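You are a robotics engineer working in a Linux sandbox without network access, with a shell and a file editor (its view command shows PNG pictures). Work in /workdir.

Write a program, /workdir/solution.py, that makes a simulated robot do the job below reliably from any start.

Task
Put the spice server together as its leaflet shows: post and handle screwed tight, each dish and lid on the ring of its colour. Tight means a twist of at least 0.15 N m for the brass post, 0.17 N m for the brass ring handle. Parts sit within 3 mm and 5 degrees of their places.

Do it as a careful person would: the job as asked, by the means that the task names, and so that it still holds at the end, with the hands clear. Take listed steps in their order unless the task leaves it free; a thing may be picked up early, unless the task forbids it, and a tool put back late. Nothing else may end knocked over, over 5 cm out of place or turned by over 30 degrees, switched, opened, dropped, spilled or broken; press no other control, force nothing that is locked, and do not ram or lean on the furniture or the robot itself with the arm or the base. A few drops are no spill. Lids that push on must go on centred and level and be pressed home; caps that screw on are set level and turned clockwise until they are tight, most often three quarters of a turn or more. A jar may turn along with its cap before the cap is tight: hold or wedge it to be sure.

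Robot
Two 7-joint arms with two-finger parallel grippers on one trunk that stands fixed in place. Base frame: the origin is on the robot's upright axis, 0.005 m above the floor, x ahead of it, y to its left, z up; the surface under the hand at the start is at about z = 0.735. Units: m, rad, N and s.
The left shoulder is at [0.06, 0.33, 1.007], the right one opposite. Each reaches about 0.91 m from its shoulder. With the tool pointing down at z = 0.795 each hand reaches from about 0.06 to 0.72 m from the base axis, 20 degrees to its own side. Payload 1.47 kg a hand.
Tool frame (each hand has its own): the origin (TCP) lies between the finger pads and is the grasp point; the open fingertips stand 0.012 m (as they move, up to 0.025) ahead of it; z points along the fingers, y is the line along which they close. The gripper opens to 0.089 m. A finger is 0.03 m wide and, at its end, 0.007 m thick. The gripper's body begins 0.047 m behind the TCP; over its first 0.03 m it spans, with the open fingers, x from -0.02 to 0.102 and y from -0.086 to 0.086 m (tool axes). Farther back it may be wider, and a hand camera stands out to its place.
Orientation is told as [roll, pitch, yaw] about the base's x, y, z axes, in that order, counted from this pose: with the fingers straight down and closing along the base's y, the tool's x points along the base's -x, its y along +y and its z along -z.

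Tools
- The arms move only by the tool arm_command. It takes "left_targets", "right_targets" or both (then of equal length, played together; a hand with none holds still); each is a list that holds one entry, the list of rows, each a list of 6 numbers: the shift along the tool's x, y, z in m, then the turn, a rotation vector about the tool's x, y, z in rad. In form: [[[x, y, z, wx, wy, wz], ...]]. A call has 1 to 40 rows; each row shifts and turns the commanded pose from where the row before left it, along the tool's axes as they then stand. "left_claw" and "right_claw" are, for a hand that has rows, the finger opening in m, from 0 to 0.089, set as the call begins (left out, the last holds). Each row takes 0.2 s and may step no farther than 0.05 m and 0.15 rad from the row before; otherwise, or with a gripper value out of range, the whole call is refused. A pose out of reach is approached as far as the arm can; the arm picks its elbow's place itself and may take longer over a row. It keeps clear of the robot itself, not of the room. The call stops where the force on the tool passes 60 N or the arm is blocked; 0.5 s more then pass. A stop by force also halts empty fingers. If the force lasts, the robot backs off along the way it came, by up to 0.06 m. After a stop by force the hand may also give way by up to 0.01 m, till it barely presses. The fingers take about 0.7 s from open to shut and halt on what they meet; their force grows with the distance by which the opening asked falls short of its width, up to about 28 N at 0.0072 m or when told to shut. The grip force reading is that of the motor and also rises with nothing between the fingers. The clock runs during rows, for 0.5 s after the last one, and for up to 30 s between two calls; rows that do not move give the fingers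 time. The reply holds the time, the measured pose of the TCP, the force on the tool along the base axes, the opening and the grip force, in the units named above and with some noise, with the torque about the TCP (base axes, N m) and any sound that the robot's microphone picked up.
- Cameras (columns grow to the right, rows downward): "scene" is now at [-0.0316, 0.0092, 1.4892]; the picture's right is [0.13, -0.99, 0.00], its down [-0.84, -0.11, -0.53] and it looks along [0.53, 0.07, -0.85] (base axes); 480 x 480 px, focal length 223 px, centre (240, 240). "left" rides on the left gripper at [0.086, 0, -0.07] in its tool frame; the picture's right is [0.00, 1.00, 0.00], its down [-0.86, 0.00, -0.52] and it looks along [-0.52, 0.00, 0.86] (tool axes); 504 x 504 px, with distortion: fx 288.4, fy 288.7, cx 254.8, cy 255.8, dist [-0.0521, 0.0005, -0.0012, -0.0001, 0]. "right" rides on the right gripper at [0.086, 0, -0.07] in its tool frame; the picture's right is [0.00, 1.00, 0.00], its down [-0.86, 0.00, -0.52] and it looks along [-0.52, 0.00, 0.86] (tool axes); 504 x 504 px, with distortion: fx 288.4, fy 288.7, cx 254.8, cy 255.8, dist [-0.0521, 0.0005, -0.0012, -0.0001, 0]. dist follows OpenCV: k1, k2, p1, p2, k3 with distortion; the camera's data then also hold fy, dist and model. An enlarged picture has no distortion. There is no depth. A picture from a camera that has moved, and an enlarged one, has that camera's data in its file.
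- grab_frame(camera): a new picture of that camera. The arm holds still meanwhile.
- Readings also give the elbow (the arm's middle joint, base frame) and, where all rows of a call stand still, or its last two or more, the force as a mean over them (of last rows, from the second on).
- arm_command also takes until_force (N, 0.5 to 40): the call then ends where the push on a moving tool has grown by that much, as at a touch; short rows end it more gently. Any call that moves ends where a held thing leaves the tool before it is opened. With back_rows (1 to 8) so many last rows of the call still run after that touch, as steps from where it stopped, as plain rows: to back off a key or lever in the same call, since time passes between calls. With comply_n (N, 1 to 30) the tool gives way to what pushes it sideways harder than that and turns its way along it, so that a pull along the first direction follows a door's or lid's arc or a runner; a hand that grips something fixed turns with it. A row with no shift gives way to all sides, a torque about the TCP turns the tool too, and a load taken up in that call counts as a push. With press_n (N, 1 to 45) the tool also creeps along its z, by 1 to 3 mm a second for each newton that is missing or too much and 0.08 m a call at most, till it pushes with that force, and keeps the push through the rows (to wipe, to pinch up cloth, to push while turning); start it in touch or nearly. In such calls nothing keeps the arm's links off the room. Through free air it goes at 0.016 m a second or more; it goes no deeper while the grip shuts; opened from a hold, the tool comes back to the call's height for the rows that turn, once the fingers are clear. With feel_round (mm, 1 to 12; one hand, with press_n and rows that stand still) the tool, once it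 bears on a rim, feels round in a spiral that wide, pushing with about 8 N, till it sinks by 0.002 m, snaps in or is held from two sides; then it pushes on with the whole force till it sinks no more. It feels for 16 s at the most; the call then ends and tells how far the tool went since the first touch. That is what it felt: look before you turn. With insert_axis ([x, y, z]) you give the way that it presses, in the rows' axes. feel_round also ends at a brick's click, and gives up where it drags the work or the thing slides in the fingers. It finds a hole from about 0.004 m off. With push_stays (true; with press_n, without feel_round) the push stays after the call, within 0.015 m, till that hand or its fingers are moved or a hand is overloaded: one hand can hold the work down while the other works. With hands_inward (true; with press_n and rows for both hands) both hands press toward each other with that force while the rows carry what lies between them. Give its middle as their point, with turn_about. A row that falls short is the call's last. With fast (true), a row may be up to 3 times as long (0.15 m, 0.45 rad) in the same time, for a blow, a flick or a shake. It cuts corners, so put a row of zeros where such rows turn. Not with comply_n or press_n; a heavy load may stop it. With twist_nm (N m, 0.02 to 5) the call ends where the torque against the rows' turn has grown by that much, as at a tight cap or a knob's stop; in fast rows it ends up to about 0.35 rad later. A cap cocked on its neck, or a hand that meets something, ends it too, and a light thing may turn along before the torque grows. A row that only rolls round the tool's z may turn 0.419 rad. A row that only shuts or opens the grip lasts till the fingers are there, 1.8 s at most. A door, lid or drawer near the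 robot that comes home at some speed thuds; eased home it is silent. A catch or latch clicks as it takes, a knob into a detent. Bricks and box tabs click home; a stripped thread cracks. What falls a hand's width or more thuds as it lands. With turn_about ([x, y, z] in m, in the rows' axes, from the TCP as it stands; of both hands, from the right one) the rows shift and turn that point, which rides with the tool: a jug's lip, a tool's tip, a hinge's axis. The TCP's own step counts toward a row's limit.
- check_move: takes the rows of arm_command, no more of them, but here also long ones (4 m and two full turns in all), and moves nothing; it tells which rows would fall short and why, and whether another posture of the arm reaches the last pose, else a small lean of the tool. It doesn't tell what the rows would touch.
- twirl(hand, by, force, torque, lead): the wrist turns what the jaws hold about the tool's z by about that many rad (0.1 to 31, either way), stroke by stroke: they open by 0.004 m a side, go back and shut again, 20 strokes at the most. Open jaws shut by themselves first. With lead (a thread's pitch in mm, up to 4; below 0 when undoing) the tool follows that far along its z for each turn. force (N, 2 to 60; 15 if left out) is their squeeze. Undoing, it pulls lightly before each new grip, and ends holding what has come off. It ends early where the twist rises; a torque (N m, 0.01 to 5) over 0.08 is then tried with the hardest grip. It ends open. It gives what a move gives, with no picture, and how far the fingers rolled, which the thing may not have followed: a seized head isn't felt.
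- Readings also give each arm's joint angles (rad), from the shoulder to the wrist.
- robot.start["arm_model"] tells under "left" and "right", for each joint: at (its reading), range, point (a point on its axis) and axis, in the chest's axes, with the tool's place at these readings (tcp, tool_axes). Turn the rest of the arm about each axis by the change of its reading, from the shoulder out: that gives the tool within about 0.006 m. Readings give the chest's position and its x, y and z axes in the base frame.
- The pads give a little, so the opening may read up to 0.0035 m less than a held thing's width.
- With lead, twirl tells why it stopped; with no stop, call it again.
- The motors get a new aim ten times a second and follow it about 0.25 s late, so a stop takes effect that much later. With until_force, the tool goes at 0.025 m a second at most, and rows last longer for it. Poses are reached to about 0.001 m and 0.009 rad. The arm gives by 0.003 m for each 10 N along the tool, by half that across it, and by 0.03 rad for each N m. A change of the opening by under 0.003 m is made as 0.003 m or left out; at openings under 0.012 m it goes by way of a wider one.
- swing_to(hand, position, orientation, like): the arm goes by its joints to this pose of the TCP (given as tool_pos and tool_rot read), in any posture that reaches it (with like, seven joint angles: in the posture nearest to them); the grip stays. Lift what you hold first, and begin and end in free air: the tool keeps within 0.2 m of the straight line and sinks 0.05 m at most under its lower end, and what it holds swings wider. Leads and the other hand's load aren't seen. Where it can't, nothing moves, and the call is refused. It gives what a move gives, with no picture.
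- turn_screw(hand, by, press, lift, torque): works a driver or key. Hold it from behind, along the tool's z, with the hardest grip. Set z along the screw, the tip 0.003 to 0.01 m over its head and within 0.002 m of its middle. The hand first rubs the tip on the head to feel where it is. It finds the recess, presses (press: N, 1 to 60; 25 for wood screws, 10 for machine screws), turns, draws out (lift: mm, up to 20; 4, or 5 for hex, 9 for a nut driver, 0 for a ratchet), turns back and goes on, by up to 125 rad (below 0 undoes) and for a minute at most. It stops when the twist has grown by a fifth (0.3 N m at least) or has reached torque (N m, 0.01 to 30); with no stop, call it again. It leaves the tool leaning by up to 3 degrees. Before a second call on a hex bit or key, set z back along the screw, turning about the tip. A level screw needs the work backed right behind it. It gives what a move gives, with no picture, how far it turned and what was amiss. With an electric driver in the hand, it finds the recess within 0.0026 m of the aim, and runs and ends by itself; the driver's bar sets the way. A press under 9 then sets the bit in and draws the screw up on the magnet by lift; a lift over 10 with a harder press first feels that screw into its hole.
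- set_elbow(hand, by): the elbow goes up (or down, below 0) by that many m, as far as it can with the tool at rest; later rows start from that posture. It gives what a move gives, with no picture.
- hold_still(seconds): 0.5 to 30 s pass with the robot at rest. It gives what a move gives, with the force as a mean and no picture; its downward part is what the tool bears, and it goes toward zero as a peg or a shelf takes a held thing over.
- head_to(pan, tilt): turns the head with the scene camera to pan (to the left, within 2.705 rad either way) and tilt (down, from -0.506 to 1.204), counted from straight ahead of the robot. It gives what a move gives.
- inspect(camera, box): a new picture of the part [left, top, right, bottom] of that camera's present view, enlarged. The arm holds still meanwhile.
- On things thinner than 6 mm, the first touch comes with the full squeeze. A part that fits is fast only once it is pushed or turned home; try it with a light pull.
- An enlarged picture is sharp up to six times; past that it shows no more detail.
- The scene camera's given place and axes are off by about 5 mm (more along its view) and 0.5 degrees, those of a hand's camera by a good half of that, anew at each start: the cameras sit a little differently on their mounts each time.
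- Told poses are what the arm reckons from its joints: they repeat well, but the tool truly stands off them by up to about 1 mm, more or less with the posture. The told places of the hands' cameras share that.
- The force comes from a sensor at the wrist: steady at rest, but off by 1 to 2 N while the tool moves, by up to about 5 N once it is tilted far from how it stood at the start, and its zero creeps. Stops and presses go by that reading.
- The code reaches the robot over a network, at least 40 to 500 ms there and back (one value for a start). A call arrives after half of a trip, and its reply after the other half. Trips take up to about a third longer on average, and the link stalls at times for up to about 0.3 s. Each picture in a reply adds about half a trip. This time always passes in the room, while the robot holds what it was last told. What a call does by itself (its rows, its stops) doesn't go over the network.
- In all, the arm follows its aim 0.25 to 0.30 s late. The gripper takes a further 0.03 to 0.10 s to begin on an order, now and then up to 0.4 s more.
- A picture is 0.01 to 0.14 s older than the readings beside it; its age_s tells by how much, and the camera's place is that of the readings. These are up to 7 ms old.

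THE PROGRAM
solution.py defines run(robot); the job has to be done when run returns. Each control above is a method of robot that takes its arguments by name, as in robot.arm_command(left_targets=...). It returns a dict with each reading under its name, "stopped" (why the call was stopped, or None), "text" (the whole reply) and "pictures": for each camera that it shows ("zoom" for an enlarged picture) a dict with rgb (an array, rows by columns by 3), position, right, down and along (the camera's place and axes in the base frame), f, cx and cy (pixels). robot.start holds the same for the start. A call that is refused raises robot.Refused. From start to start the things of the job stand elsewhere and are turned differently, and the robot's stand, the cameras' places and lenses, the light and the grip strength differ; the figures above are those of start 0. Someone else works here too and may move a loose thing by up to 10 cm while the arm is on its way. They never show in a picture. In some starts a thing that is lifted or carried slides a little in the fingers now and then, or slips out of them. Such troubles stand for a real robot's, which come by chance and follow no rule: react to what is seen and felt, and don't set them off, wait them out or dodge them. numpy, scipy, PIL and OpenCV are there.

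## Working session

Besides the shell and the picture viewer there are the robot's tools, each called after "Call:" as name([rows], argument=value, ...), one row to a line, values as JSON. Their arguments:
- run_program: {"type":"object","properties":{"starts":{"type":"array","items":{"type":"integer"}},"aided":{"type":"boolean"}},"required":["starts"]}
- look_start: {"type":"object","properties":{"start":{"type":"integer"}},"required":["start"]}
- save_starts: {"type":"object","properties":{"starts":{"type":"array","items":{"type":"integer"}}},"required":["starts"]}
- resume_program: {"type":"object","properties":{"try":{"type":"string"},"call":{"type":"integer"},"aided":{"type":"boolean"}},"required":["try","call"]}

Start 0 reads:
time_s: 0.0
left_tool_pos: [0.3741, 0.1166, 1.0981]
left_tool_rot: [0.0, 0.0, 0.0]
left_contact_force: [0.0, 0.0, 0.0]
left_wrist_torque: [0.0, 0.0, 0.0]
left_width: 0.0888
left_grasp_force: 0.0
left_joint angles: [0.897, -0.34, -0.243, 1.997, -0.08, 1.477, -2.466]
left_elbow: [0.039, 0.3769, 1.3]
right_tool_pos: [0.423, -0.1873, 1.0281]
right_tool_rot: [0.003, 0.002, 0.0]
right_contact_force: [0.0, 0.0, 0.0]
right_wrist_torque: [0.0, 0.0, 0.0]
right_width: 0.0888
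right_grasp_force: 0.0
right_joint angles: [1.148, -0.393, -0.661, 2.164, -0.243, 1.3, -2.55]
right_elbow: [0.0587, -0.411, 1.2939]
chest position: [-0.0, -0.0002, 1.0069]
chest axes: [[1.0, 0.0002, 0.0], [-0.0002, 1.0, 0.0], [0.0, 0.0, 1.0]]
head pan, tilt: [0.131, 1.009]
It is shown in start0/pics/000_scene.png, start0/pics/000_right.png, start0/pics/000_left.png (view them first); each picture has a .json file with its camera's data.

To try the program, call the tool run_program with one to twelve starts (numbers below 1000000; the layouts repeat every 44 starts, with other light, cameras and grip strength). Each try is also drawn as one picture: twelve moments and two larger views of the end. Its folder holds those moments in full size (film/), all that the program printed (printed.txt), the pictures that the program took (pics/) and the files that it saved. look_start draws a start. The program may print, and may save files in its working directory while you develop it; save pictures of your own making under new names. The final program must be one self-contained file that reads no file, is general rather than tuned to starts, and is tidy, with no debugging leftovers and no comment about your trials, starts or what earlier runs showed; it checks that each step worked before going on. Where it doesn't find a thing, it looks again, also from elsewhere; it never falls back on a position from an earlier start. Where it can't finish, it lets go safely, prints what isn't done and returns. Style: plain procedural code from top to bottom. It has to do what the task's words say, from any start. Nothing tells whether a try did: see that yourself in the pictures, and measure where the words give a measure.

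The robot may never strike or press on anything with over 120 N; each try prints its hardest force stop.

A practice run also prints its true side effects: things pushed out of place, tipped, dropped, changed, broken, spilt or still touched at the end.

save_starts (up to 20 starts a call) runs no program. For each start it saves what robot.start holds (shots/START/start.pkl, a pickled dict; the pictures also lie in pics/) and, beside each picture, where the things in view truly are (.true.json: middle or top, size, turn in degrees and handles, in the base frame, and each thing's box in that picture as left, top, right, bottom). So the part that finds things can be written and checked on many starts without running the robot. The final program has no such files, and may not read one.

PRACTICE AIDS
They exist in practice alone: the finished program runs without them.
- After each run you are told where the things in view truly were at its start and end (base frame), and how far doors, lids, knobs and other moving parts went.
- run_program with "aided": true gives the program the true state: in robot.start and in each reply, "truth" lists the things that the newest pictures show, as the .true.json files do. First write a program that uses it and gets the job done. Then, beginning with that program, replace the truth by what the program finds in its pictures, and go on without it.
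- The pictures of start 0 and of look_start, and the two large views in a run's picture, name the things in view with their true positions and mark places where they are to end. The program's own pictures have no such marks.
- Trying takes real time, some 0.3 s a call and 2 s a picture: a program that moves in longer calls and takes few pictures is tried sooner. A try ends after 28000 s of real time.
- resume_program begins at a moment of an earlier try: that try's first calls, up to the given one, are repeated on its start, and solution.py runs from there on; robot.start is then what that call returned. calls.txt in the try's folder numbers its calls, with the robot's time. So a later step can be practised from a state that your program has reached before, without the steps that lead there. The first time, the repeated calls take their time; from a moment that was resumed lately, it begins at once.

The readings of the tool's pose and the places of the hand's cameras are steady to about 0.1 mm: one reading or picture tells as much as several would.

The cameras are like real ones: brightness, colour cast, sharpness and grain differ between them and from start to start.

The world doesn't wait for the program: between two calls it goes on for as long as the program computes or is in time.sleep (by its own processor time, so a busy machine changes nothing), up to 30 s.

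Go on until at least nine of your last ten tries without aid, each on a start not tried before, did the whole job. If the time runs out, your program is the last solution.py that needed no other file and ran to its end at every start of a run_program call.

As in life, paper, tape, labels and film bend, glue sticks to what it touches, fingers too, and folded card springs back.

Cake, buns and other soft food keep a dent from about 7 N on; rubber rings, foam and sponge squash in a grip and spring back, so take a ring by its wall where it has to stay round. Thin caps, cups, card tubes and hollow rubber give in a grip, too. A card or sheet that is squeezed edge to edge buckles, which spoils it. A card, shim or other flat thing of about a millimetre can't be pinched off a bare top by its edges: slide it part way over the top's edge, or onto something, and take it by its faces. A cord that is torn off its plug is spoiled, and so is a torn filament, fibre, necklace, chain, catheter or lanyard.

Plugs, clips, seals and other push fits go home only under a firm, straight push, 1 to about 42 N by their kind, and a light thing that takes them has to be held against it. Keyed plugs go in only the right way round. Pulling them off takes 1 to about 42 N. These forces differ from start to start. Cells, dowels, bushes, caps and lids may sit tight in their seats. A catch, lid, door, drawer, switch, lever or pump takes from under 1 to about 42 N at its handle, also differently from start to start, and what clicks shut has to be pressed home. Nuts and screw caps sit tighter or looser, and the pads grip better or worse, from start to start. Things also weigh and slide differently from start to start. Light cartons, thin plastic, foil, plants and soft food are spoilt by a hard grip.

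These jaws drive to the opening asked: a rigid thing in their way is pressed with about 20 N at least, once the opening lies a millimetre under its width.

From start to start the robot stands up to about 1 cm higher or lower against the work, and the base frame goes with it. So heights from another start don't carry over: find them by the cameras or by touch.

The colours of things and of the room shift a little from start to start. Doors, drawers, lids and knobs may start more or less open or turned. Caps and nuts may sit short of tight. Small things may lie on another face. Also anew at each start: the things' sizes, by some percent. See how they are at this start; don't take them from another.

```bash
cd /workdir && ls -laR . | head -50 && cat start0/pics/*.json && nproc && free -g && python3 -c "import cv2, scipy, numpy; print(cv2.__version__, scipy.__version__, numpy.__version__)"
```

```text
.:
total 16
drwxr-xr-x  4 agent agent 4096 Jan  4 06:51 .
drwxr-xr-x 22 root  root  4096 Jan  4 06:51 ..
drwxr-xr-x  2 agent agent 4096 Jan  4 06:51 pics
drwxr-xr-x  3 agent agent 4096 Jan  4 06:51 start0

./pics:
total 8
drwxr-xr-x 2 agent agent 4096 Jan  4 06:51 .
drwxr-xr-x 4 agent agent 4096 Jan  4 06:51 ..

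./start0:
total 12
drwxr-xr-x 3 agent agent 4096 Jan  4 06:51 .
drwxr-xr-x 4 agent agent 4096 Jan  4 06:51 ..
drwxr-xr-x 2 agent agent 4096 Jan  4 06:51 pics

./start0/pics:
total 1072
drwxr-xr-x 2 agent agent   4096 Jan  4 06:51 .
drwxr-xr-x 3 agent agent   4096 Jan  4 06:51 ..
-rw-r--r-- 1 agent agent    276 Jan  1  1970 000_left.json
-rw-r--r-- 1 agent agent 358495 Jan  1  1970 000_left.png
-rw-r--r-- 1 agent agent    277 Jan  1  1970 000_right.json
-rw-r--r-- 1 agent agent 379258 Jan  1  1970 000_right.png
-rw-r--r-- 1 agent agent    196 Jan  1  1970 000_scene.json
-rw-r--r-- 1 agent agent 333793 Jan  1  1970 000_scene.png
{"position": [0.288, 0.1161, 1.1682], "right": [-0.0008, 1.0, -0.0012], "down": [0.8562, 0.0013, 0.5167], "along": [0.5167, -0.0006, -0.8562], "f": 288.4, "cx": 254.8, "cy": 255.8, "fy": 288.7, "dist": [-0.0521, 0.0005, -0.0012, -0.0001, 0], "model": "radial", "age_s": 0.031}{"position": [0.3369, -0.1884, 1.0981], "right": [-0.0005, 1.0, 0.0033], "down": [0.8568, -0.0013, 0.5157], "along": [0.5157, 0.0031, -0.8568], "f": 288.4, "cx": 254.8, "cy": 255.8, "fy": 288.7, "dist": [-0.0521, 0.0005, -0.0012, -0.0001, 0], "model": "radial", "age_s": 0.019}{"position": [-0.0316, 0.0092, 1.4892], "right": [0.13, -0.9915, 0.0], "down": [-0.8388, -0.1099, -0.5332], "along": [0.5286, 0.0693, -0.846], "f": 223.2, "cx": 240.0, "cy": 240.0, "age_s": 0.035}2
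               total        used        free      shared  buff/cache   available
Mem:               3           0           3           0           0           3
Swap:              0           0           0
4.12.0 1.16.1 2.3.5
```

View /workdir/start0/pics/000_scene.png

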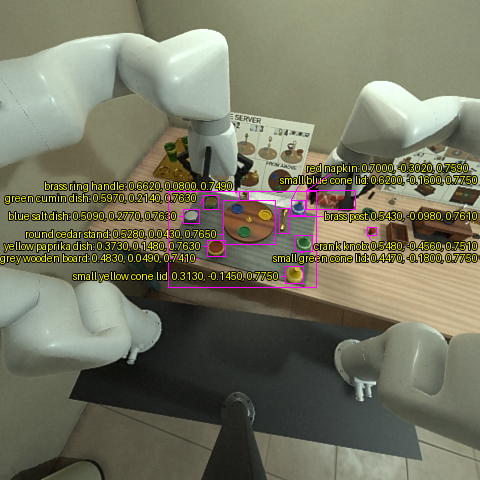

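View /workdir/start0/pics/000_right.png

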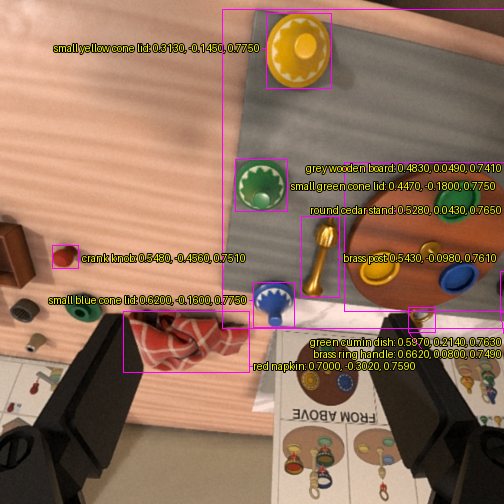

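View /workdir/start0/pics/000_left.png

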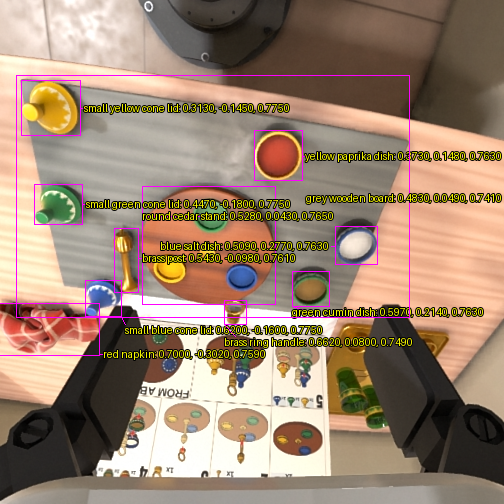

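Call:
save_starts(starts=[0,1,2,3,4,5,6,7,8,9,10,11,12,13,14,15,16,17,18,19])

```text
shots/0: start.pkl, pics/000_scene.true.json, pics/000_right.true.json, pics/000_left.true.json
shots/1: start.pkl, pics/000_scene.true.json, pics/000_right.true.json, pics/000_left.true.json
shots/2: start.pkl, pics/000_scene.true.json, pics/000_right.true.json, pics/000_left.true.json
shots/3: start.pkl, pics/000_scene.true.json, pics/000_right.true.json, pics/000_left.true.json
shots/4: start.pkl, pics/000_scene.true.json, pics/000_right.true.json, pics/000_left.true.json
shots/5: start.pkl, pics/000_scene.true.json, pics/000_right.true.json, pics/000_left.true.json
shots/6: start.pkl, pics/000_scene.true.json, pics/000_right.true.json, pics/000_left.true.json
shots/7: start.pkl, pics/000_scene.true.json, pics/000_right.true.json, pics/000_left.true.json
shots/8: start.pkl, pics/000_scene.true.json, pics/000_right.true.json, pics/000_left.true.json
shots/9: start.pkl, pics/000_scene.true.json, pics/000_right.true.json, pics/000_left.true.json
shots/10: start.pkl, pics/000_scene.true.json, pics/000_right.true.json, pics/000_left.true.json
shots/11: start.pkl, pics/000_scene.true.json, pics/000_right.true.json, pics/000_left.true.json
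shots/12: start.pkl, pics/000_scene.true.json, pics/000_right.true.json, pics/000_left.true.json
shots/13: start.pkl, pics/000_scene.true.json, pics/000_right.true.json, pics/000_left.true.json
shots/14: start.pkl, pics/000_scene.true.json, pics/000_right.true.json, pics/000_left.true.json
shots/15: start.pkl, pics/000_scene.true.json, pics/000_right.true.json, pics/000_left.true.json
shots/16: start.pkl, pics/000_scene.true.json, pics/000_right.true.json, pics/000_left.true.json
shots/17: start.pkl, pics/000_scene.true.json, pics/000_right.true.json, pics/000_left.true.json
shots/18: start.pkl, pics/000_scene.true.json, pics/000_right.true.json, pics/000_left.true.json
shots/19: start.pkl, pics/000_scene.true.json, pics/000_right.true.json, pics/000_left.true.json
```

```bash
cd /workdir && ls -R shots/0 && cat shots/0/pics/*left.true.json
```

```text
shots/0:
pics
start.pkl

shots/0/pics:
000_left.json
000_left.png
000_left.true.json
000_right.json
000_right.png
000_right.true.json
000_scene.json
000_scene.png
000_scene.true.json
{"time_s": 0.0, "things": [{"name": "round cedar stand", "centre": [0.528, 0.043, 0.765], "size": [0.215, 0.215, 0.037], "yaw": -99.0, "tilt": 0, "foot_top_z": [0.746, 0.783], "box": [142, 186, 275, 304]}, {"name": "blue salt dish", "centre": [0.509, 0.277, 0.763], "size": [0.062, 0.062, 0.034], "yaw": 26.0, "tilt": 0, "foot_top_z": [0.746, 0.781], "box": [335, 226, 377, 264]}, {"name": "small blue cone lid", "centre": [0.62, -0.16, 0.775], "size": [0.062, 0.062, 0.058], "yaw": -164.0, "tilt": 0, "foot_top_z": [0.746, 0.804], "box": [85, 280, 121, 316]}, {"name": "green cumin dish", "centre": [0.597, 0.214, 0.763], "size": [0.062, 0.062, 0.034], "yaw": -57.0, "tilt": 0, "foot_top_z": [0.746, 0.781], "box": [292, 271, 329, 306]}, {"name": "small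 green cone lid", "centre": [0.447, -0.18, 0.775], "size": [0.062, 0.062, 0.058], "yaw": 95.0, "tilt": 0, "foot_top_z": [0.746, 0.804], "box": [34, 184, 82, 224]}, {"name": "yellow paprika dish", "centre": [0.373, 0.148, 0.763], "size": [0.062, 0.062, 0.034], "yaw": 136.0, "tilt": 0, "foot_top_z": [0.746, 0.781], "box": [254, 130, 302, 180]}, {"name": "small yellow cone lid", "centre": [0.313, -0.145, 0.775], "size": [0.062, 0.062, 0.058], "yaw": 108.0, "tilt": 0, "foot_top_z": [0.746, 0.804], "box": [21, 80, 80, 135]}, {"name": "brass post", "centre": [0.543, -0.098, 0.761], "size": [0.03, 0.03, 0.115], "yaw": 174.0, "tilt": 91, "foot_top_z": [0.745, 0.776], "box": [114, 228, 138, 292]}, {"name": "brass ring handle", "centre": [0.662, 0.08, 0.749], "size": [0.043, 0.026, 0.055], "yaw": -99.0, "tilt": 87, "foot_top_z": [0.735, 0.764], "box": [224, 300, 246, 324]}, {"name": "grey wooden board", "centre": [0.483, 0.049, 0.741], "size": [0.53, 0.338, 0.011], "yaw": -99.0, "tilt": 0, "foot_top_z": [0.735, 0.746], "box": [16, 75, 409, 317]}, {"name": "red napkin", "centre": [0.7, -0.302, 0.759], "corners": [[0.691, -0.201, 0.741], [0.669, -0.412, 0.735], [0.739, -0.358, 0.78], [0.76, -0.218, 0.736]], "top_z": 0.798, "own_corners": [[0.76, -0.218, 0.736], [0.682, -0.27, 0.735], [0.669, -0.412, 0.735], [0.759, -0.271, 0.735]], "lies_open": 0.17, "box": [-9, 303, 99, 355]}, {"name": "crank knob", "centre": [0.548, -0.456, 0.751], "size": [0.027, 0.027, 0.032], "yaw": -99.0, "tilt": 0, "foot_top_z": [0.735, 0.766]}]}
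```

Call:
save_starts(starts=[20,21,22,23,24,25,26,27,28,29,30,31,32,33,34,35,36,37,38,39])

```text
shots/20: start.pkl, pics/000_scene.true.json, pics/000_right.true.json, pics/000_left.true.json
shots/21: start.pkl, pics/000_scene.true.json, pics/000_right.true.json, pics/000_left.true.json
shots/22: start.pkl, pics/000_scene.true.json, pics/000_right.true.json, pics/000_left.true.json
shots/23: start.pkl, pics/000_scene.true.json, pics/000_right.true.json, pics/000_left.true.json
shots/24: start.pkl, pics/000_scene.true.json, pics/000_right.true.json, pics/000_left.true.json
shots/25: start.pkl, pics/000_scene.true.json, pics/000_right.true.json, pics/000_left.true.json
shots/26: start.pkl, pics/000_scene.true.json, pics/000_right.true.json, pics/000_left.true.json
shots/27: start.pkl, pics/000_scene.true.json, pics/000_right.true.json, pics/000_left.true.json
shots/28: start.pkl, pics/000_scene.true.json, pics/000_right.true.json, pics/000_left.true.json
shots/29: start.pkl, pics/000_scene.true.json, pics/000_right.true.json, pics/000_left.true.json
shots/30: start.pkl, pics/000_scene.true.json, pics/000_right.true.json, pics/000_left.true.json
shots/31: start.pkl, pics/000_scene.true.json, pics/000_right.true.json, pics/000_left.true.json
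shots/32: start.pkl, pics/000_scene.true.json, pics/000_right.true.json, pics/000_left.true.json
shots/33: start.pkl, pics/000_scene.true.json, pics/000_right.true.json, pics/000_left.true.json
shots/34: start.pkl, pics/000_scene.true.json, pics/000_right.true.json, pics/000_left.true.json
shots/35: start.pkl, pics/000_scene.true.json, pics/000_right.true.json, pics/000_left.true.json
shots/36: start.pkl, pics/000_scene.true.json, pics/000_right.true.json, pics/000_left.true.json
shots/37: start.pkl, pics/000_scene.true.json, pics/000_right.true.json, pics/000_left.true.json
shots/38: start.pkl, pics/000_scene.true.json, pics/000_right.true.json, pics/000_left.true.json
shots/39: start.pkl, pics/000_scene.true.json, pics/000_right.true.json, pics/000_left.true.json
```

Call:
save_starts(starts=[40,41,42,43])

```text
shots/40: start.pkl, pics/000_scene.true.json, pics/000_right.true.json, pics/000_left.true.json
shots/41: start.pkl, pics/000_scene.true.json, pics/000_right.true.json, pics/000_left.true.json
shots/42: start.pkl, pics/000_scene.true.json, pics/000_right.true.json, pics/000_left.true.json
shots/43: start.pkl, pics/000_scene.true.json, pics/000_right.true.json, pics/000_left.true.json
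```

```bash
cd /workdir && mkdir -p dev && python3 -c "
import pickle
s=pickle.load(open('shots/0/start.pkl','rb'))
for k,v in s.items():
    if k=='pictures':
        for c,p in v.items(): print(c,{a:(b if a!='rgb' else b.shape) for a,b in p.items()})
    else: print(k,repr(v))
"
cat > dev/tru.py <<'E'
import json,glob
def truth(i):
    d={}
    for f in glob.glob(f'/workdir/shots/{i}/pics/*.true.json'):
        for t in json.load(open(f))['things']: d[t['name']]=t
    return d
E
cd dev; python3 -c "
from tru import *
for i in range(44):
    d=truth(i); print('---',i)
    for n,t in sorted(d.items()):
        if any(k in n for k in ['stand','dish','lid','post','handle','board']): print('  ',n,t['centre'],t.get('size'),t.get('yaw'),t.get('tilt'),t.get('foot_top_z'))
    print('   others',[n for n in d if not any(k in n for k in ['stand','dish','lid','post','handle','board'])])
" > all.txt; head -170 all.txt
```

```text
stopped None
text 'time_s: 0.0\nleft_tool_pos: [0.3741, 0.1166, 1.0981]\nleft_tool_rot: [0.0, 0.0, 0.0]\nleft_contact_force: [0.0, 0.0, 0.0]\nleft_wrist_torque: [0.0, 0.0, 0.0]\nleft_width: 0.0888\nleft_grasp_force: 0.0\nleft_joint angles: [0.897, -0.34, -0.243, 1.997, -0.08, 1.477, -2.466]\nleft_elbow: [0.039, 0.3769, 1.3]\nright_tool_pos: [0.423, -0.1873, 1.0281]\nright_tool_rot: [0.003, 0.002, 0.0]\nright_contact_force: [0.0, 0.0, 0.0]\nright_wrist_torque: [0.0, 0.0, 0.0]\nright_width: 0.0888\nright_grasp_force: 0.0\nright_joint angles: [1.148, -0.393, -0.661, 2.164, -0.243, 1.3, -2.55]\nright_elbow: [0.0587, -0.411, 1.2939]\nchest position: [-0.0, -0.0002, 1.0069]\nchest axes: [[1.0, 0.0002, 0.0], [-0.0002, 1.0, 0.0], [0.0, 0.0, 1.0]]\nhead pan, tilt: [0.131, 1.009]'
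time_s 0.0
left_tool_pos [0.3741, 0.1166, 1.0981]
left_tool_rot [0.0, 0.0, 0.0]
left_contact_force [0.0, 0.0, 0.0]
left_wrist_torque [0.0, 0.0, 0.0]
left_width 0.0888
left_grasp_force 0.0
left_joint angles [0.897, -0.34, -0.243, 1.997, -0.08, 1.477, -2.466]
left_elbow [0.039, 0.3769, 1.3]
right_tool_pos [0.423, -0.1873, 1.0281]
right_tool_rot [0.003, 0.002, 0.0]
right_contact_force [0.0, 0.0, 0.0]
right_wrist_torque [0.0, 0.0, 0.0]
right_width 0.0888
right_grasp_force 0.0
right_joint angles [1.148, -0.393, -0.661, 2.164, -0.243, 1.3, -2.55]
right_elbow [0.0587, -0.411, 1.2939]
chest position [-0.0, -0.0002, 1.0069]
chest axes [[1.0, 0.0002, 0.0], [-0.0002, 1.0, 0.0], [0.0, 0.0, 1.0]]
head pan, tilt [0.131, 1.009]
scene {'position': array([-0.0316,  0.0092,  1.4892]), 'right': array([ 0.13  , -0.9915,  0.    ]), 'down': array([-0.8388, -0.1099, -0.5332]), 'along': array([ 0.5286,  0.0693, -0.846 ]), 'f': 223.2, 'cx': 240.0, 'cy': 240.0, 'age_s': 0.035, 'rgb': (480, 480, 3)}
right {'position': array([ 0.3369, -0.1884,  1.0981]), 'right': array([-5.0e-04,  1.0e+00,  3.3e-03]), 'down': array([ 0.8568, -0.0013,  0.5157]), 'along': array([ 0.5157,  0.0031, -0.8568]), 'f': 288.4, 'cx': 254.8, 'cy': 255.8, 'fy': 288.7, 'dist': array([-0.0521,  0.0005, -0.0012, -0.0001,  0.    ]), 'model': 'radial', 'age_s': 0.019, 'rgb': (504, 504, 3)}
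left {'position': array([0.288 , 0.1161, 1.1682]), 'right': array([-8.0e-04,  1.0e+00, -1.2e-03]), 'down': array([0.8562, 0.0013, 0.5167]), 'along': array([ 5.167e-01, -6.000e-04, -8.562e-01]), 'f': 288.4, 'cx': 254.8, 'cy': 255.8, 'fy': 288.7, 'dist': array([-0.0521,  0.0005, -0.0012, -0.0001,  0.    ]), 'model': 'radial', 'age_s': 0.031, 'rgb': (504, 504, 3)}
arm_model {'left': {'at': [0.89727, -0.33982, -0.24295, 1.99631, -0.08063, 1.47602, -2.4658], 'range': [[-3.05433, 3.05433], [-2.02458, 2.05949], [-3.05433, 3.05433], [-0.05236, 3.15905], [-3.05433, 3.05433], [-1.65806, 3.10669], [-3.05433, 3.05433]], 'point': [[0.06, 0.33, 0.0], [0.06, 0.33, 0.0], [-0.0009, 0.4063, 0.2762], [0.0389, 0.3767, 0.2932], [0.3147, 0.1639, 0.3378], [0.3147, 0.1639, 0.3378], [0.374, 0.1163, 0.2408]], 'axis': [[0.0, 0.0, -1.0], [0.7816, 0.6238, 0.0], [0.208, -0.2606, -0.9428], [0.6171, 0.7828, -0.0802], [-0.7771, 0.6223, 0.0945], [0.6251, 0.7806, -0.0001], [-0.0001, 0.0002, 1.0]], 'slides': [False, False, False, False, False, False, False], 'tcp': [0.374, 0.1163, 0.091], 'tool_axes': [[-1.0, -0.0005, -0.0001], [-0.0005, 1.0, -0.0002], [0.0001, -0.0002, -1.0]]}, 'right': {'at': [1.14895, -0.39287, -0.66113, 2.16386, -0.24208, 1.30044, -2.55045], 'range': [[-3.05433, 3.05433], [-2.02458, 2.05949], [-3.05433, 3.05433], [-0.05236, 3.15905], [-3.05433, 3.05433], [-1.65806, 3.10669], [-3.05433, 3.05433]], 'point': [[0.06, -0.33, 0.0], [0.06, -0.33, 0.0], [0.0141, -0.4323, 0.2707], [0.0592, -0.4106, 0.2865], [0.3602, -0.2307, 0.268], [0.3602, -0.2307, 0.268], [0.4231, -0.1879, 0.1711]], 'axis': [[0.0, 0.0, 1.0], [-0.9123, 0.4094, 0.0], [-0.1567, -0.3493, 0.9238], [-0.4879, 0.8406, 0.235], [0.7996, 0.5385, -0.2658], [-0.5576, 0.8301, 0.004], [-0.0011, 0.0041, -1.0]], 'slides': [False, False, False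, False, False, False, False], 'tcp': [0.423, -0.1873, 0.0213], 'tool_axes': [[-1.0, -0.0005, 0.0011], [-0.0005, 1.0, 0.0041], [-0.0011, 0.0041, -1.0]]}}
--- 0
   blue salt dish [0.509, 0.277, 0.763] [0.062, 0.062, 0.034] 26.0 0 [0.746, 0.781]
   brass post [0.543, -0.098, 0.761] [0.03, 0.03, 0.115] 174.0 91 [0.745, 0.776]
   brass ring handle [0.662, 0.08, 0.749] [0.043, 0.026, 0.055] -99.0 87 [0.735, 0.764]
   green cumin dish [0.597, 0.214, 0.763] [0.062, 0.062, 0.034] -57.0 0 [0.746, 0.781]
   grey wooden board [0.483, 0.049, 0.741] [0.53, 0.338, 0.011] -99.0 0 [0.735, 0.746]
   round cedar stand [0.528, 0.043, 0.765] [0.215, 0.215, 0.037] -99.0 0 [0.746, 0.783]
   small blue cone lid [0.62, -0.16, 0.775] [0.062, 0.062, 0.058] -164.0 0 [0.746, 0.804]
   small green cone lid [0.447, -0.18, 0.775] [0.062, 0.062, 0.058] 95.0 0 [0.746, 0.804]
   small yellow cone lid [0.313, -0.145, 0.775] [0.062, 0.062, 0.058] 108.0 0 [0.746, 0.804]
   yellow paprika dish [0.373, 0.148, 0.763] [0.062, 0.062, 0.034] 136.0 0 [0.746, 0.781]
   others ['red napkin', 'crank knob']
--- 1
   blue salt dish [0.55, 0.354, 0.76] [0.055, 0.055, 0.03] -87.0 0 [0.745, 0.775]
   brass post [0.408, -0.001, 0.758] [0.026, 0.026, 0.101] 50.0 91 [0.744, 0.771]
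   brass ring handle [0.366, 0.291, 0.753] [0.037, 0.023, 0.048] 119.0 104 [0.736, 0.769]
   green cumin dish [0.67, 0.344, 0.76] [0.055, 0.055, 0.03] 27.0 0 [0.745, 0.775]
   grey wooden board [0.493, 0.123, 0.739] [0.53, 0.324, 0.012] -97.0 0 [0.733, 0.745]
   round cedar stand [0.535, 0.117, 0.761] [0.188, 0.188, 0.032] -97.0 0 [0.745, 0.777]
   small blue cone lid [0.556, -0.145, 0.77] [0.055, 0.055, 0.051] 20.0 0 [0.745, 0.796]
   small green cone lid [0.407, -0.122, 0.77] [0.055, 0.055, 0.051] 138.0 0 [0.745, 0.796]
   small yellow cone lid [0.384, 0.161, 0.77] [0.055, 0.055, 0.051] 50.0 0 [0.745, 0.796]
   yellow paprika dish [0.421, 0.393, 0.76] [0.055, 0.055, 0.03] -129.0 0 [0.745, 0.775]
   others []
--- 2
   blue salt dish [0.446, 0.286, 0.761] [0.057, 0.057, 0.032] -80.0 0 [0.745, 0.777]
   brass post [0.357, 0.273, 0.758] [0.028, 0.028, 0.106] 54.0 91 [0.744, 0.773]
   brass ring handle [0.368, -0.048, 0.753] [0.039, 0.024, 0.05] -60.0 104 [0.736, 0.771]
   green cumin dish [0.591, 0.262, 0.761] [0.057, 0.057, 0.032] -31.0 0 [0.745, 0.777]
   grey wooden board [0.476, 0.084, 0.739] [0.537, 0.332, 0.012] -80.0 0 [0.733, 0.745]
   round cedar stand [0.519, 0.092, 0.762] [0.198, 0.198, 0.034] -80.0 0 [0.745, 0.779]
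   small blue cone lid [0.645, -0.098, 0.772] [0.057, 0.057, 0.053] -44.0 0 [0.745, 0.799]
   small green cone lid [0.348, 0.149, 0.772] [0.057, 0.057, 0.053] 78.0 0 [0.745, 0.799]
   small yellow cone lid [0.443, -0.164, 0.772] [0.057, 0.057, 0.053] 78.0 0 [0.745, 0.799]
   yellow paprika dish [0.576, 0.355, 0.761] [0.057, 0.057, 0.032] 150.0 0 [0.745, 0.777]
   others ['red napkin', 'spice server leaflet']
--- 3
   blue salt dish [0.539, 0.05, 0.768] [0.054, 0.054, 0.03] -10.0 0 [0.753, 0.783]
   brass post [0.637, 0.207, 0.765] [0.026, 0.026, 0.1] 129.0 91 [0.749, 0.782]
   brass ring handle [0.501, 0.158, 0.761] [0.037, 0.022, 0.047] -78.0 104 [0.744, 0.777]
   green cumin dish [0.709, 0.306, 0.768] [0.054, 0.054, 0.03] -76.0 0 [0.753, 0.783]
   grey wooden board [0.653, 0.063, 0.747] [0.517, 0.364, 0.012] -98.0 0 [0.741, 0.753]
   round cedar stand [0.7, 0.056, 0.769] [0.186, 0.186, 0.032] -98.0 0 [0.753, 0.785]
   small blue cone lid [0.769, -0.144, 0.778] [0.054, 0.054, 0.05] -172.0 0 [0.753, 0.803]
   small green cone lid [0.646, -0.11, 0.778] [0.054, 0.054, 0.05] -3.0 0 [0.753, 0.803]
   small yellow cone lid [0.485, -0.129, 0.778] [0.054, 0.054, 0.05] 142.0 0 [0.753, 0.803]
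   yellow paprika dish [0.554, 0.276, 0.768] [0.054, 0.054, 0.03] 108.0 0 [0.753, 0.783]
   others []
--- 4
   blue salt dish [0.511, 0.266, 0.764] [0.059, 0.059, 0.033] 75.0 0 [0.748, 0.78]
   brass post [0.332, 0.016, 0.755] [0.029, 0.029, 0.109] 85.0 98 [0.73, 0.779]
   brass ring handle [0.371, -0.05, 0.756] [0.041, 0.025, 0.052] 70.0 104 [0.738, 0.774]
   green cumin dish [0.605, 0.185, 0.764] [0.059, 0.059, 0.033] -172.0 0 [0.748, 0.78]
   grey wooden board [0.488, 0.023, 0.742] [0.503, 0.32, 0.011] -101.0 0 [0.736, 0.748]
   round cedar stand [0.567, -0.009, 0.765] [0.205, 0.205, 0.035] -178.0 0 [0.748, 0.782]
   small blue cone lid [0.573, -0.182, 0.775] [0.059, 0.059, 0.055] 147.0 0 [0.748, 0.803]
   small green cone lid [0.456, -0.165, 0.775] [0.059, 0.059, 0.055] -101.0 0 [0.748, 0.803]
   small yellow cone lid [0.321, -0.126, 0.775] [0.059, 0.059, 0.055] -56.0 0 [0.748, 0.803]
   yellow paprika dish [0.382, 0.186, 0.764] [0.059, 0.059, 0.033] 40.0 0 [0.748, 0.78]
   others ['crank knob', 'mill drawer', 'red napkin', 'hopper cover']
--- 5
   blue salt dish [0.516, 0.345, 0.761] [0.057, 0.057, 0.031] -96.0 0 [0.746, 0.777]
   brass post [0.514, 0.242, 0.758] [0.027, 0.027, 0.104] 130.0 91 [0.741, 0.776]
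   brass ring handle [0.429, 0.105, 0.754] [0.039, 0.023, 0.05] -48.0 104 [0.736, 0.771]
   green cumin dish [0.632, 0.299, 0.761] [0.057, 0.057, 0.031] 104.0 0 [0.746, 0.777]
   grey wooden board [0.528, 0.115, 0.739] [0.484, 0.35, 0.013] -82.0 0 [0.733, 0.746]
   round cedar stand [0.581, 0.096, 0.762] [0.195, 0.195, 0.033] 0.0 0 [0.746, 0.779]
   small blue cone lid [0.656, -0.099, 0.772] [0.057, 0.057, 0.053] 10.0 0 [0.746, 0.798]
   small green cone lid [0.571, -0.116, 0.772] [0.057, 0.057, 0.053] -133.0 0 [0.746, 0.798]
   small yellow cone lid [0.47, -0.115, 0.772] [0.057, 0.057, 0.053] 144.0 0 [0.746, 0.798]
   yellow paprika dish [0.424, 0.249, 0.761] [0.057, 0.057, 0.031] 33.0 0 [0.746, 0.777]
   others ['spice server leaflet', 'crank knob']
--- 6
   blue salt dish [0.376, 0.295, 0.774] [0.057, 0.057, 0.032] 90.0 0 [0.758, 0.79]
   brass post [0.292, 0.222, 0.772] [0.028, 0.028, 0.106] -13.0 91 [0.755, 0.789]
   brass ring handle [0.42, -0.111, 0.766] [0.039, 0.024, 0.05] -22.0 104 [0.749, 0.784]
   green cumin dish [0.499, 0.345, 0.762] [0.057, 0.057, 0.032] -96.0 0 [0.746, 0.778]
   grey wooden board [0.403, 0.068, 0.752] [0.486, 0.345, 0.012] -87.0 0 [0.746, 0.758]
   round cedar stand [0.449, 0.07, 0.775] [0.198, 0.198, 0.034] -87.0 0 [0.758, 0.792]
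   small blue cone lid [0.499, -0.081, 0.785] [0.057, 0.057, 0.053] 171.0 0 [0.758, 0.812]
   small green cone lid [0.451, -0.195, 0.779] [0.057, 0.057, 0.053] 23.0 19 [0.742, 0.816]
   small yellow cone lid [0.546, -0.191, 0.779] [0.057, 0.057, 0.053] 138.0 18 [0.741, 0.817]
   yellow paprika dish [0.278, 0.295, 0.774] [0.057, 0.057, 0.032] -84.0 0 [0.758, 0.79]
   others ['crank knob', 'red napkin', 'hopper cover', 'mill drawer', 'spindle sleeve', 'grinding ring']
--- 7
   blue salt dish [0.518, 0.332, 0.776] [0.058, 0.058, 0.032] -63.0 0 [0.76, 0.792]
   brass post [0.459, -0.151, 0.773] [0.028, 0.028, 0.107] -92.0 91 [0.755, 0.791]
   brass ring handle [0.367, 0.16, 0.765] [0.04, 0.024, 0.051] -53.0 114 [0.74, 0.79]
   green cumin dish [0.696, 0.285, 0.771] [0.058, 0.058, 0.032] -78.0 64 [0.734, 0.807]
   grey wooden board [0.544, 0.084, 0.754] [0.534, 0.323, 0.013] -78.0 0 [0.747, 0.76]
   round cedar stand [0.606, 0.078, 0.777] [0.199, 0.199, 0.034] 41.0 0 [0.76, 0.794]
   small blue cone lid [0.712, -0.145, 0.787] [0.058, 0.058, 0.054] 16.0 0 [0.76, 0.814]
   small green cone lid [0.556, -0.171, 0.787] [0.058, 0.058, 0.054] 14.0 0 [0.76, 0.814]
   small yellow cone lid [0.449, -0.076, 0.787] [0.058, 0.058, 0.054] -155.0 0 [0.76, 0.814]
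   yellow paprika dish [0.384, 0.266, 0.776] [0.058, 0.058, 0.032] -20.0 0 [0.76, 0.792]
   others []
--- 8
   blue salt dish [0.507, 0.331, 0.76] [0.056, 0.056, 0.031] 13.0 0 [0.744, 0.775]
   brass post [0.387, 0.204, 0.757] [0.027, 0.027, 0.103] 119.0 91 [0.74, 0.774]
   brass ring handle [0.381, 0.1, 0.752] [0.038, 0.023, 0.049] -82.0 104 [0.735, 0.769]
   green cumin dish [0.594, 0.341, 0.76] [0.056, 0.056, 0.031] 74.0 0 [0.744, 0.775]
   grey wooden board [0.506, 0.106, 0.738] [0.501, 0.353, 0.013] -91.0 0 [0.732, 0.744]
   round cedar stand [0.573, 0.088, 0.761] [0.192, 0.192, 0.033] 70.0 0 [0.744, 0.777]
   small blue cone lid [0.664, -0.097, 0.77] [0.056, 0.056, 0.052] -143.0 0 [0.744, 0.796]
   small green cone lid [0.532, -0.092, 0.77] [0.056, 0.056, 0.052] -20.0 0 [0.744, 0.796]
   small yellow cone lid [0.435, -0.094, 0.77] [0.056, 0.056, 0.052] -91.0 0 [0.744, 0.796]
   yellow paprika dish [0.415, 0.298, 0.76] [0.056, 0.056, 0.031] -91.0 0 [0.744, 0.775]
   others ['crank knob']
--- 9
   blue salt dish [0.302, 0.38, 0.765] [0.054, 0.054, 0.03] 143.0 63 [0.726, 0.803]
   brass post [0.564, 0.006, 0.767] [0.026, 0.026, 0.099] 140.0 91 [0.75, 0.783]
   brass ring handle [0.294, 0.039, 0.762] [0.037, 0.022, 0.047] -51.0 105 [0.742, 0.781]
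   green cumin dish [0.554, 0.372, 0.769] [0.054, 0.054, 0.03] -5.0 0 [0.755, 0.784]
   grey wooden board [0.441, 0.111, 0.749] [0.524, 0.34, 0.012] -81.0 0 [0.743, 0.755]
   round cedar stand [0.506, 0.144, 0.77] [0.185, 0.185, 0.031] 102.0 0 [0.755, 0.786]
   small blue cone lid [0.619, -0.06, 0.78] [0.054, 0.054, 0.05] 37.0 0 [0.755, 0.804]
   small green cone lid [0.504, -0.107, 0.78] [0.054, 0.054, 0.05] -109.0 0 [0.755, 0.804]
   small yellow cone lid [0.398, -0.107, 0.78] [0.054, 0.054, 0.05] -64.0 0 [0.755, 0.804]
   yellow paprika dish [0.32, 0.241, 0.769] [0.054, 0.054, 0.03] -157.0 0 [0.755, 0.784]
   others ['crank knob', 'red napkin', 'spice server leaflet', 'mill drawer', 'hopper cover']
--- 10
   blue salt dish [0.547, 0.195, 0.759] [0.054, 0.054, 0.03] -85.0 0 [0.744, 0.774]
   brass post [0.464, 0.063, 0.756] [0.026, 0.026, 0.099] 115.0 91 [0.743, 0.77]
   brass ring handle [0.632, 0.151, 0.752] [0.037, 0.022, 0.047] -59.0 104 [0.735, 0.768]
   green cumin dish [0.705, 0.29, 0.747] [0.054, 0.054, 0.03] 111.0 0 [0.732, 0.762]
   grey wooden board [0.557, 0.012, 0.738] [0.483, 0.319, 0.012] -85.0 0 [0.732, 0.744]
   round cedar stand [0.599, 0.015, 0.76] [0.186, 0.186, 0.032] -85.0 0 [0.744, 0.776]
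   small blue cone lid [0.699, -0.147, 0.769] [0.054, 0.054, 0.05] -86.0 0 [0.744, 0.794]
   small green cone lid [0.595, -0.174, 0.769] [0.054, 0.054, 0.05] -58.0 0 [0.744, 0.794]
   small yellow cone lid [0.463, -0.172, 0.769] [0.054, 0.054, 0.05] -79.0 0 [0.744, 0.794]
   yellow paprika dish [0.404, 0.192, 0.759] [0.054, 0.054, 0.03] -119.0 0 [0.744, 0.774]
   others []
--- 11
   blue salt dish [0.627, 0.361, 0.765] [0.057, 0.057, 0.032] -28.0 0 [0.749, 0.781]
   brass post [0.486, 0.109, 0.774] [0.028, 0.028, 0.106] -65.0 91 [0.76, 0.789]
   brass ring handle [0.48, 0.202, 0.769] [0.039, 0.024, 0.05] 61.0 104 [0.751, 0.787]
   green cumin dish [0.734, 0.314, 0.777] [0.057, 0.057, 0.032] 137.0 0 [0.761, 0.793]
   grey wooden board [0.591, 0.09, 0.755] [0.475, 0.323, 0.012] -93.0 0 [0.749, 0.761]
   round cedar stand [0.677, 0.102, 0.778] [0.198, 0.198, 0.034] 110.0 0 [0.761, 0.795]
   small blue cone lid [0.685, -0.192, 0.776] [0.057, 0.057, 0.054] -126.0 0 [0.749, 0.803]
   small green cone lid [0.472, -0.164, 0.782] [0.057, 0.057, 0.054] -151.0 18 [0.744, 0.82]
   small yellow cone lid [0.473, -0.05, 0.788] [0.057, 0.057, 0.054] -128.0 0 [0.761, 0.814]
   yellow paprika dish [0.495, 0.305, 0.777] [0.057, 0.057, 0.032] 74.0 0 [0.761, 0.793]
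   others []
--- 12
   blue salt dish [0.575, 0.275, 0.774] [0.056, 0.056, 0.031] 71.0 0 [0.759, 0.79]
   brass post [0.399, 0.266, 0.766] [0.027, 0.027, 0.103] -122.0 98 [0.743, 0.789]
   brass ring handle [0.395, -0.023, 0.767] [0.038, 0.023, 0.049] -152.0 104 [0.75, 0.784]
   green cumin dish [0.696, 0.264, 0.774] [0.056, 0.056, 0.031] 141.0 0 [0.759, 0.79]
   grey wooden board [0.537, 0.107, 0.753] [0.481, 0.336, 0.012] -97.0 0 [0.747, 0.759]
   round cedar stand [0.582, 0.102, 0.775] [0.193, 0.193, 0.033] -97.0 0 [0.759, 0.792]
   small blue cone lid [0.556, -0.115, 0.785] [0.056, 0.056, 0.052] -124.0 0 [0.759, 0.811]
   small green cone lid [0.408, -0.14, 0.779] [0.056, 0.056, 0.052] -146.0 21 [0.741, 0.818]
   small yellow cone lid [0.707, -0.084, 0.779] [0.056, 0.056, 0.052] -14.0 18 [0.744, 0.813]
   yellow paprika dish [0.454, 0.34, 0.774] [0.056, 0.056, 0.031] -177.0 0 [0.759, 0.79]
   others ['crank knob', 'red napkin', 'mill drawer']
--- 13
   blue salt dish [0.302, 0.295, 0.772] [0.06, 0.06, 0.033] -82.0 0 [0.756, 0.789]
   brass post [0.351, -0.06, 0.77] [0.029, 0.029, 0.11] -83.0 91 [0.755, 0.785]
   brass ring handle [0.346, 0.044, 0.764] [0.041, 0.025, 0.052] 160.0 104 [0.746, 0.783]
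   green cumin dish [0.574, 0.436, 0.772] [0.06, 0.06, 0.033] -42.0 0 [0.756, 0.789]
   grey wooden board [0.463, 0.168, 0.75] [0.493, 0.333, 0.011] -79.0 0 [0.744, 0.756]
   round cedar stand [0.5, 0.209, 0.773] [0.206, 0.206, 0.035] -155.0 0 [0.756, 0.791]
   small blue cone lid [0.632, 0.042, 0.784] [0.06, 0.06, 0.056] 20.0 0 [0.756, 0.811]
   small green cone lid [0.613, -0.08, 0.778] [0.06, 0.06, 0.056] 22.0 16 [0.742, 0.814]
   small yellow cone lid [0.423, -0.023, 0.784] [0.06, 0.06, 0.056] -168.0 0 [0.756, 0.811]
   yellow paprika dish [0.327, 0.389, 0.772] [0.06, 0.06, 0.033] -100.0 0 [0.756, 0.789]
   others ['crank knob']
--- 14
   blue salt dish [0.464, 0.301, 0.778] [0.059, 0.059, 0.032] -78.0 0 [0.762, 0.794]
```

```bash
cd /workdir/dev; python3 -c "
from tru import *
import numpy as np
sh={'round cedar stand':'S','blue salt dish':'bD','green cumin dish':'gD','yellow paprika dish':'yD','small blue cone lid':'bL','small green cone lid':'gL','small yellow cone lid':'yL','brass post':'P','brass ring handle':'H'}
for i in range(44):
    d=truth(i)
    b=[v for k,v in d.items() if 'board' in k][0]
    s='%2d D%.3f'%(i,d['round cedar stand']['size'][0])
    for n,k in sh.items():
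        if n not in d: s+=' %s:MISSING'%k; continue
        t=d[n]
        s+=' %s(%.2f,%.2f'%(k,t['centre'][0],t['centre'][1])
        if t['tilt']!=0: s+=' t%d'%t['tilt']
        elif t['foot_top_z'][0]<b['foot_top_z'][1]-.004: s+=' low'
        s+=')'
    print(s.replace('0.','.'))
"
```

```text
 0 D.215 S(.53,.04) bD(.51,.28) gD(.60,.21) yD(.37,.15) bL(.62,-.16) gL(.45,-.18) yL(.31,-.14) P(.54,-.10 t91) H(.66,.08 t87)
 1 D.188 S(.54,.12) bD(.55,.35) gD(.67,.34) yD(.42,.39) bL(.56,-.14) gL(.41,-.12) yL(.38,.16) P(.41,-.00 t91) H(.37,.29 t104)
 2 D.198 S(.52,.09) bD(.45,.29) gD(.59,.26) yD(.58,.35) bL(.65,-.10) gL(.35,.15) yL(.44,-.16) P(.36,.27 t91) H(.37,-.05 t104)
 3 D.186 S(.70,.06) bD(.54,.05) gD(.71,.31) yD(.55,.28) bL(.77,-.14) gL(.65,-.11) yL(.48,-.13) P(.64,.21 t91) H(.50,.16 t104)
 4 D.205 S(.57,-.01) bD(.51,.27) gD(.60,.18) yD(.38,.19) bL(.57,-.18) gL(.46,-.17) yL(.32,-.13) P(.33,.02 t98) H(.37,-.05 t104)
 5 D.195 S(.58,.10) bD(.52,.34) gD(.63,.30) yD(.42,.25) bL(.66,-.10) gL(.57,-.12) yL(.47,-.12) P(.51,.24 t91) H(.43,.10 t104)
 6 D.198 S(.45,.07) bD(.38,.29) gD(.50,.34 low) yD(.28,.29) bL(.50,-.08) gL(.45,-.20 t19) yL(.55,-.19 t18) P(.29,.22 t91) H(.42,-.11 t104)
 7 D.199 S(.61,.08) bD(.52,.33) gD(.70,.28 t64) yD(.38,.27) bL(.71,-.14) gL(.56,-.17) yL(.45,-.08) P(.46,-.15 t91) H(.37,.16 t114)
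 8 D.192 S(.57,.09) bD(.51,.33) gD(.59,.34) yD(.41,.30) bL(.66,-.10) gL(.53,-.09) yL(.43,-.09) P(.39,.20 t91) H(.38,.10 t104)
 9 D.185 S(.51,.14) bD(.30,.38 t63) gD(.55,.37) yD(.32,.24) bL(.62,-.06) gL(.50,-.11) yL(.40,-.11) P(.56,.01 t91) H(.29,.04 t105)
10 D.186 S(.60,.01) bD(.55,.20) gD(.70,.29 low) yD(.40,.19) bL(.70,-.15) gL(.59,-.17) yL(.46,-.17) P(.46,.06 t91) H(.63,.15 t104)
11 D.198 S(.68,.10) bD(.63,.36 low) gD(.73,.31) yD(.49,.30) bL(.69,-.19 low) gL(.47,-.16 t18) yL(.47,-.05) P(.49,.11 t91) H(.48,.20 t104)
12 D.193 S(.58,.10) bD(.57,.28) gD(.70,.26) yD(.45,.34) bL(.56,-.12) gL(.41,-.14 t21) yL(.71,-.08 t18) P(.40,.27 t98) H(.40,-.02 t104)
13 D.206 S(.50,.21) bD(.30,.29) gD(.57,.44) yD(.33,.39) bL(.63,.04) gL(.61,-.08 t16) yL(.42,-.02) P(.35,-.06 t91) H(.35,.04 t104)
14 D.202 S(.58,.09) bD(.46,.30) gD(.58,.26) yD(.34,.25) bL(.63,-.12) gL(.52,-.13) yL(.41,-.04) P(.61,.37 t91) H(.40,.17 t104)
15 D.203 S(.54,.13) bD(.46,.33) gD(.54,.42 t30) yD(.62,.45 low) bL(.71,-.02) gL(.38,.09) yL(.61,-.05) P(.34,.26 t84) H(.48,-.12 t104)
16 D.212 S(.60,.14) bD(.47,.35) gD(.63,.30) yD(.46,.24) bL(.66,-.04) gL(.55,-.07) yL(.74,-.10 t17) P(.46,-.02 t91) H(.74,.08 t86)
17 D.215 S(.54,.00) bD(.49,.27) gD(.62,.19) yD(.42,.18) bL(.36,-.08) gL(.45,-.22) yL(.34,-.20) P(.34,.13 t91) H(.50,.18 t104)
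18 D.200 S(.71,.15) bD(.62,.34) gD(.50,.23) yD(.52,.35) bL(.70,-.15 t18) gL(.51,-.05) yL(.80,-.05 t19) P(.64,-.04 t91) H(.49,.02 t104)
19 D.201 S(.59,.16) bD(.39,.05) gD(.50,.31) yD(.41,.30) bL(.69,-.14 t19) gL(.58,-.13) yL(.46,-.11) P(.57,.31 t86) H(.40,-.11 t104)
20 D.207 S(.69,.12) bD(.63,.34) gD(.79,.34 low) yD(.53,.08) bL(.76,-.11) gL(.57,-.12) yL(.52,-.04) P(.70,.29 t91) H(.45,.06 t109)
21 D.187 S(.56,.06) bD(.40,.29) gD(.54,.23) yD(.38,.02) bL(.66,-.16) gL(.50,-.09) yL(.36,-.09) P(.35,-.16 t91) H(.38,.19 t104)
22 D.207 S(.51,.14) bD(.35,.26) gD(.63,.28) yD(.38,.40) bL(.53,-.01) gL(.45,-.10) yL(.36,.00) P(.31,.14 t82) H(.49,.36 t104)
23 D.188 S(.51,.12) bD(.45,.30) gD(.58,.33) yD(.31,.22) bL(.56,-.09) gL(.33,.04) yL(.29,-.06) P(.37,.37 t81) H(.31,-.14 t104)
24 D.211 S(.55,.14) bD(.47,.32) gD(.62,.37) yD(.38,.34) bL(.65,-.06) gL(.47,-.07) yL(.36,-.14) P(.36,.21 t91) H(.41,-.07 t104)
25 D.188 S(.58,.07) bD(.58,.26) gD(.70,.29) yD(.47,.36 low) bL(.66,-.11) gL(.53,-.15) yL(.42,-.05) P(.47,.15 t91) H(.36,-.13 t97)
26 D.191 S(.51,-.05) bD(.44,.25) gD(.59,.23) yD(.30,.14) bL(.60,-.24) gL(.34,.01) yL(.30,-.20) P(.44,-.24 t83) H(.45,.14 t104)
27 D.205 S(.46,.04) bD(.38,.27) gD(.63,.22 t64) yD(.32,.17) bL(.51,-.22 t20) gL(.45,-.11) yL(.31,-.18) P(.26,.04 t82) H(.47,.21 t104)
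28 D.186 S(.58,.04) bD(.38,.09) gD(.63,.25) yD(.42,.18) bL(.62,-.20) gL(.47,-.12) yL(.31,-.17) P(.67,.17 t91) H(.55,.21 t104)
29 D.205 S(.46,.17) bD(.30,.33) gD(.53,.37) yD(.57,.47 low) bL(.55,-.07 low) gL(.44,-.04) yL(.31,-.03) P(.30,.44 t91) H(.26,.09 t110)
30 D.197 S(.54,.11) bD(.50,.41 low) gD(.68,.39 low) yD(.52,.31) bL(.60,-.12 t8) gL(.36,.11) yL(.38,-.10 t19) P(.33,.22 t83) H(.49,-.12 t104)
31 D.201 S(.53,.04) bD(.38,.30) gD(.58,.32) yD(.30,.21) bL(.53,-.18) gL(.44,-.20) yL(.32,-.16) P(.34,.10 t91) H(.30,-.07 t104)
32 D.187 S(.54,-.02) bD(.49,.16) gD(.64,.23) yD(.38,.01) bL(.51,-.25) gL(.43,-.16) yL(.32,-.18) P(.39,-.23 t91) H(.44,.22 t104)
33 D.199 S(.63,.12) bD(.74,.28) gD(.54,.42 t64) yD(.49,.30) bL(.69,-.15 t25) gL(.55,-.05) yL(.46,.06) P(.65,.26 t91) H(.45,.14 t104)
34 D.188 S(.56,.12) bD(.51,.29) gD(.64,.36) yD(.41,.31) bL(.38,.14) gL(.48,-.08) yL(.38,-.12) P(.41,.39 t81) H(.35,-.03 t104)
35 D.215 S(.54,.14) bD(.43,.34) gD(.52,.41 t28) yD(.32,.27) bL(.48,-.04) gL(.55,-.15 t18) yL(.40,-.11) P(.30,.16 t79) H(.41,.11 t104)
36 D.196 S(.57,.03) bD(.54,.22) gD(.64,.26) yD(.43,.29) bL(.60,-.22) gL(.42,-.18) yL(.38,.01) P(.63,.19 t91) H(.36,.21 t110)
37 D.194 S(.66,.12) bD(.70,.42) gD(.52,.23) yD(.45,.35) bL(.81,-.07 t19) gL(.66,-.07) yL(.57,-.12 t19) P(.45,.26 t91) H(.52,.02 t104)
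38 D.195 S(.65,.13) bD(.48,.10) gD(.70,.30) yD(.46,.26) bL(.73,-.09) gL(.61,-.05) yL(.50,-.18 low) P(.52,.18 t91) H(.47,.00 t104)
39 D.188 S(.54,.13) bD(.36,.16) gD(.38,.26) yD(.64,.36) bL(.67,-.05 low) gL(.47,-.10) yL(.59,-.16 low) P(.69,.08 t91) H(.47,.00 t104)
40 D.211 S(.64,.09) bD(.65,.28) gD(.76,.30) yD(.59,.39 t64) bL(.68,-.14) gL(.51,-.07) yL(.41,-.12 t16) P(.54,.23 t91) H(.49,.18 t104)
41 D.200 S(.46,.12) bD(.36,.37) gD(.53,.39) yD(.25,.39) bL(.56,-.07) gL(.41,-.16 low) yL(.28,-.12) P(.32,.02 t91) H(.25,.09 t104)
42 D.205 S(.48,.15) bD(.45,.43 low) gD(.55,.36) yD(.42,.32) bL(.57,-.11 low) gL(.43,-.03) yL(.34,-.12 low) P(.24,.31 t99) H(.31,.03 t104)
43 D.202 S(.68,.13) bD(.75,.43 t64) gD(.76,.30) yD(.62,.31) bL(.77,-.03) gL(.68,-.13) yL(.55,-.06) P(.53,.13 t91) H(.64,-.01 t104)
```

Call:
look_start(start=7)

```text
time_s: 0.0
left_tool_pos: [0.4378, 0.15, 1.0385]
left_tool_rot: [0.0, 0.0, 0.0]
left_contact_force: [0.0, 0.0, 0.0]
left_wrist_torque: [0.0, 0.0, 0.0]
left_width: 0.0888
left_grasp_force: 0.1
left_joint angles: [0.855, -0.222, -0.37, 2.051, -0.082, 1.297, -2.625]
left_elbow: [0.0642, 0.355, 1.3039]
right_tool_pos: [0.4332, -0.2327, 1.1087]
right_tool_rot: [-0.003, -0.001, -0.003]
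right_contact_force: [0.0, 0.0, 0.0]
right_wrist_torque: [0.0, 0.0, 0.0]
right_width: 0.0888
right_grasp_force: 0.0
right_joint angles: [1.539, -0.62, -0.899, 1.916, -0.475, 1.637, -2.428]
right_elbow: [0.0969, -0.4751, 1.2649]
chest position: [0.0001, 0.0001, 1.007]
chest axes: [[1.0, -0.0001, 0.0], [0.0001, 1.0, 0.0], [0.0, 0.0, 1.0]]
head pan, tilt: [0.145, 0.908]
pictures: runs/004_start7/pics/000_scene.png, runs/004_start7/pics/000_right.png, runs/004_start7/pics/000_left.png
```

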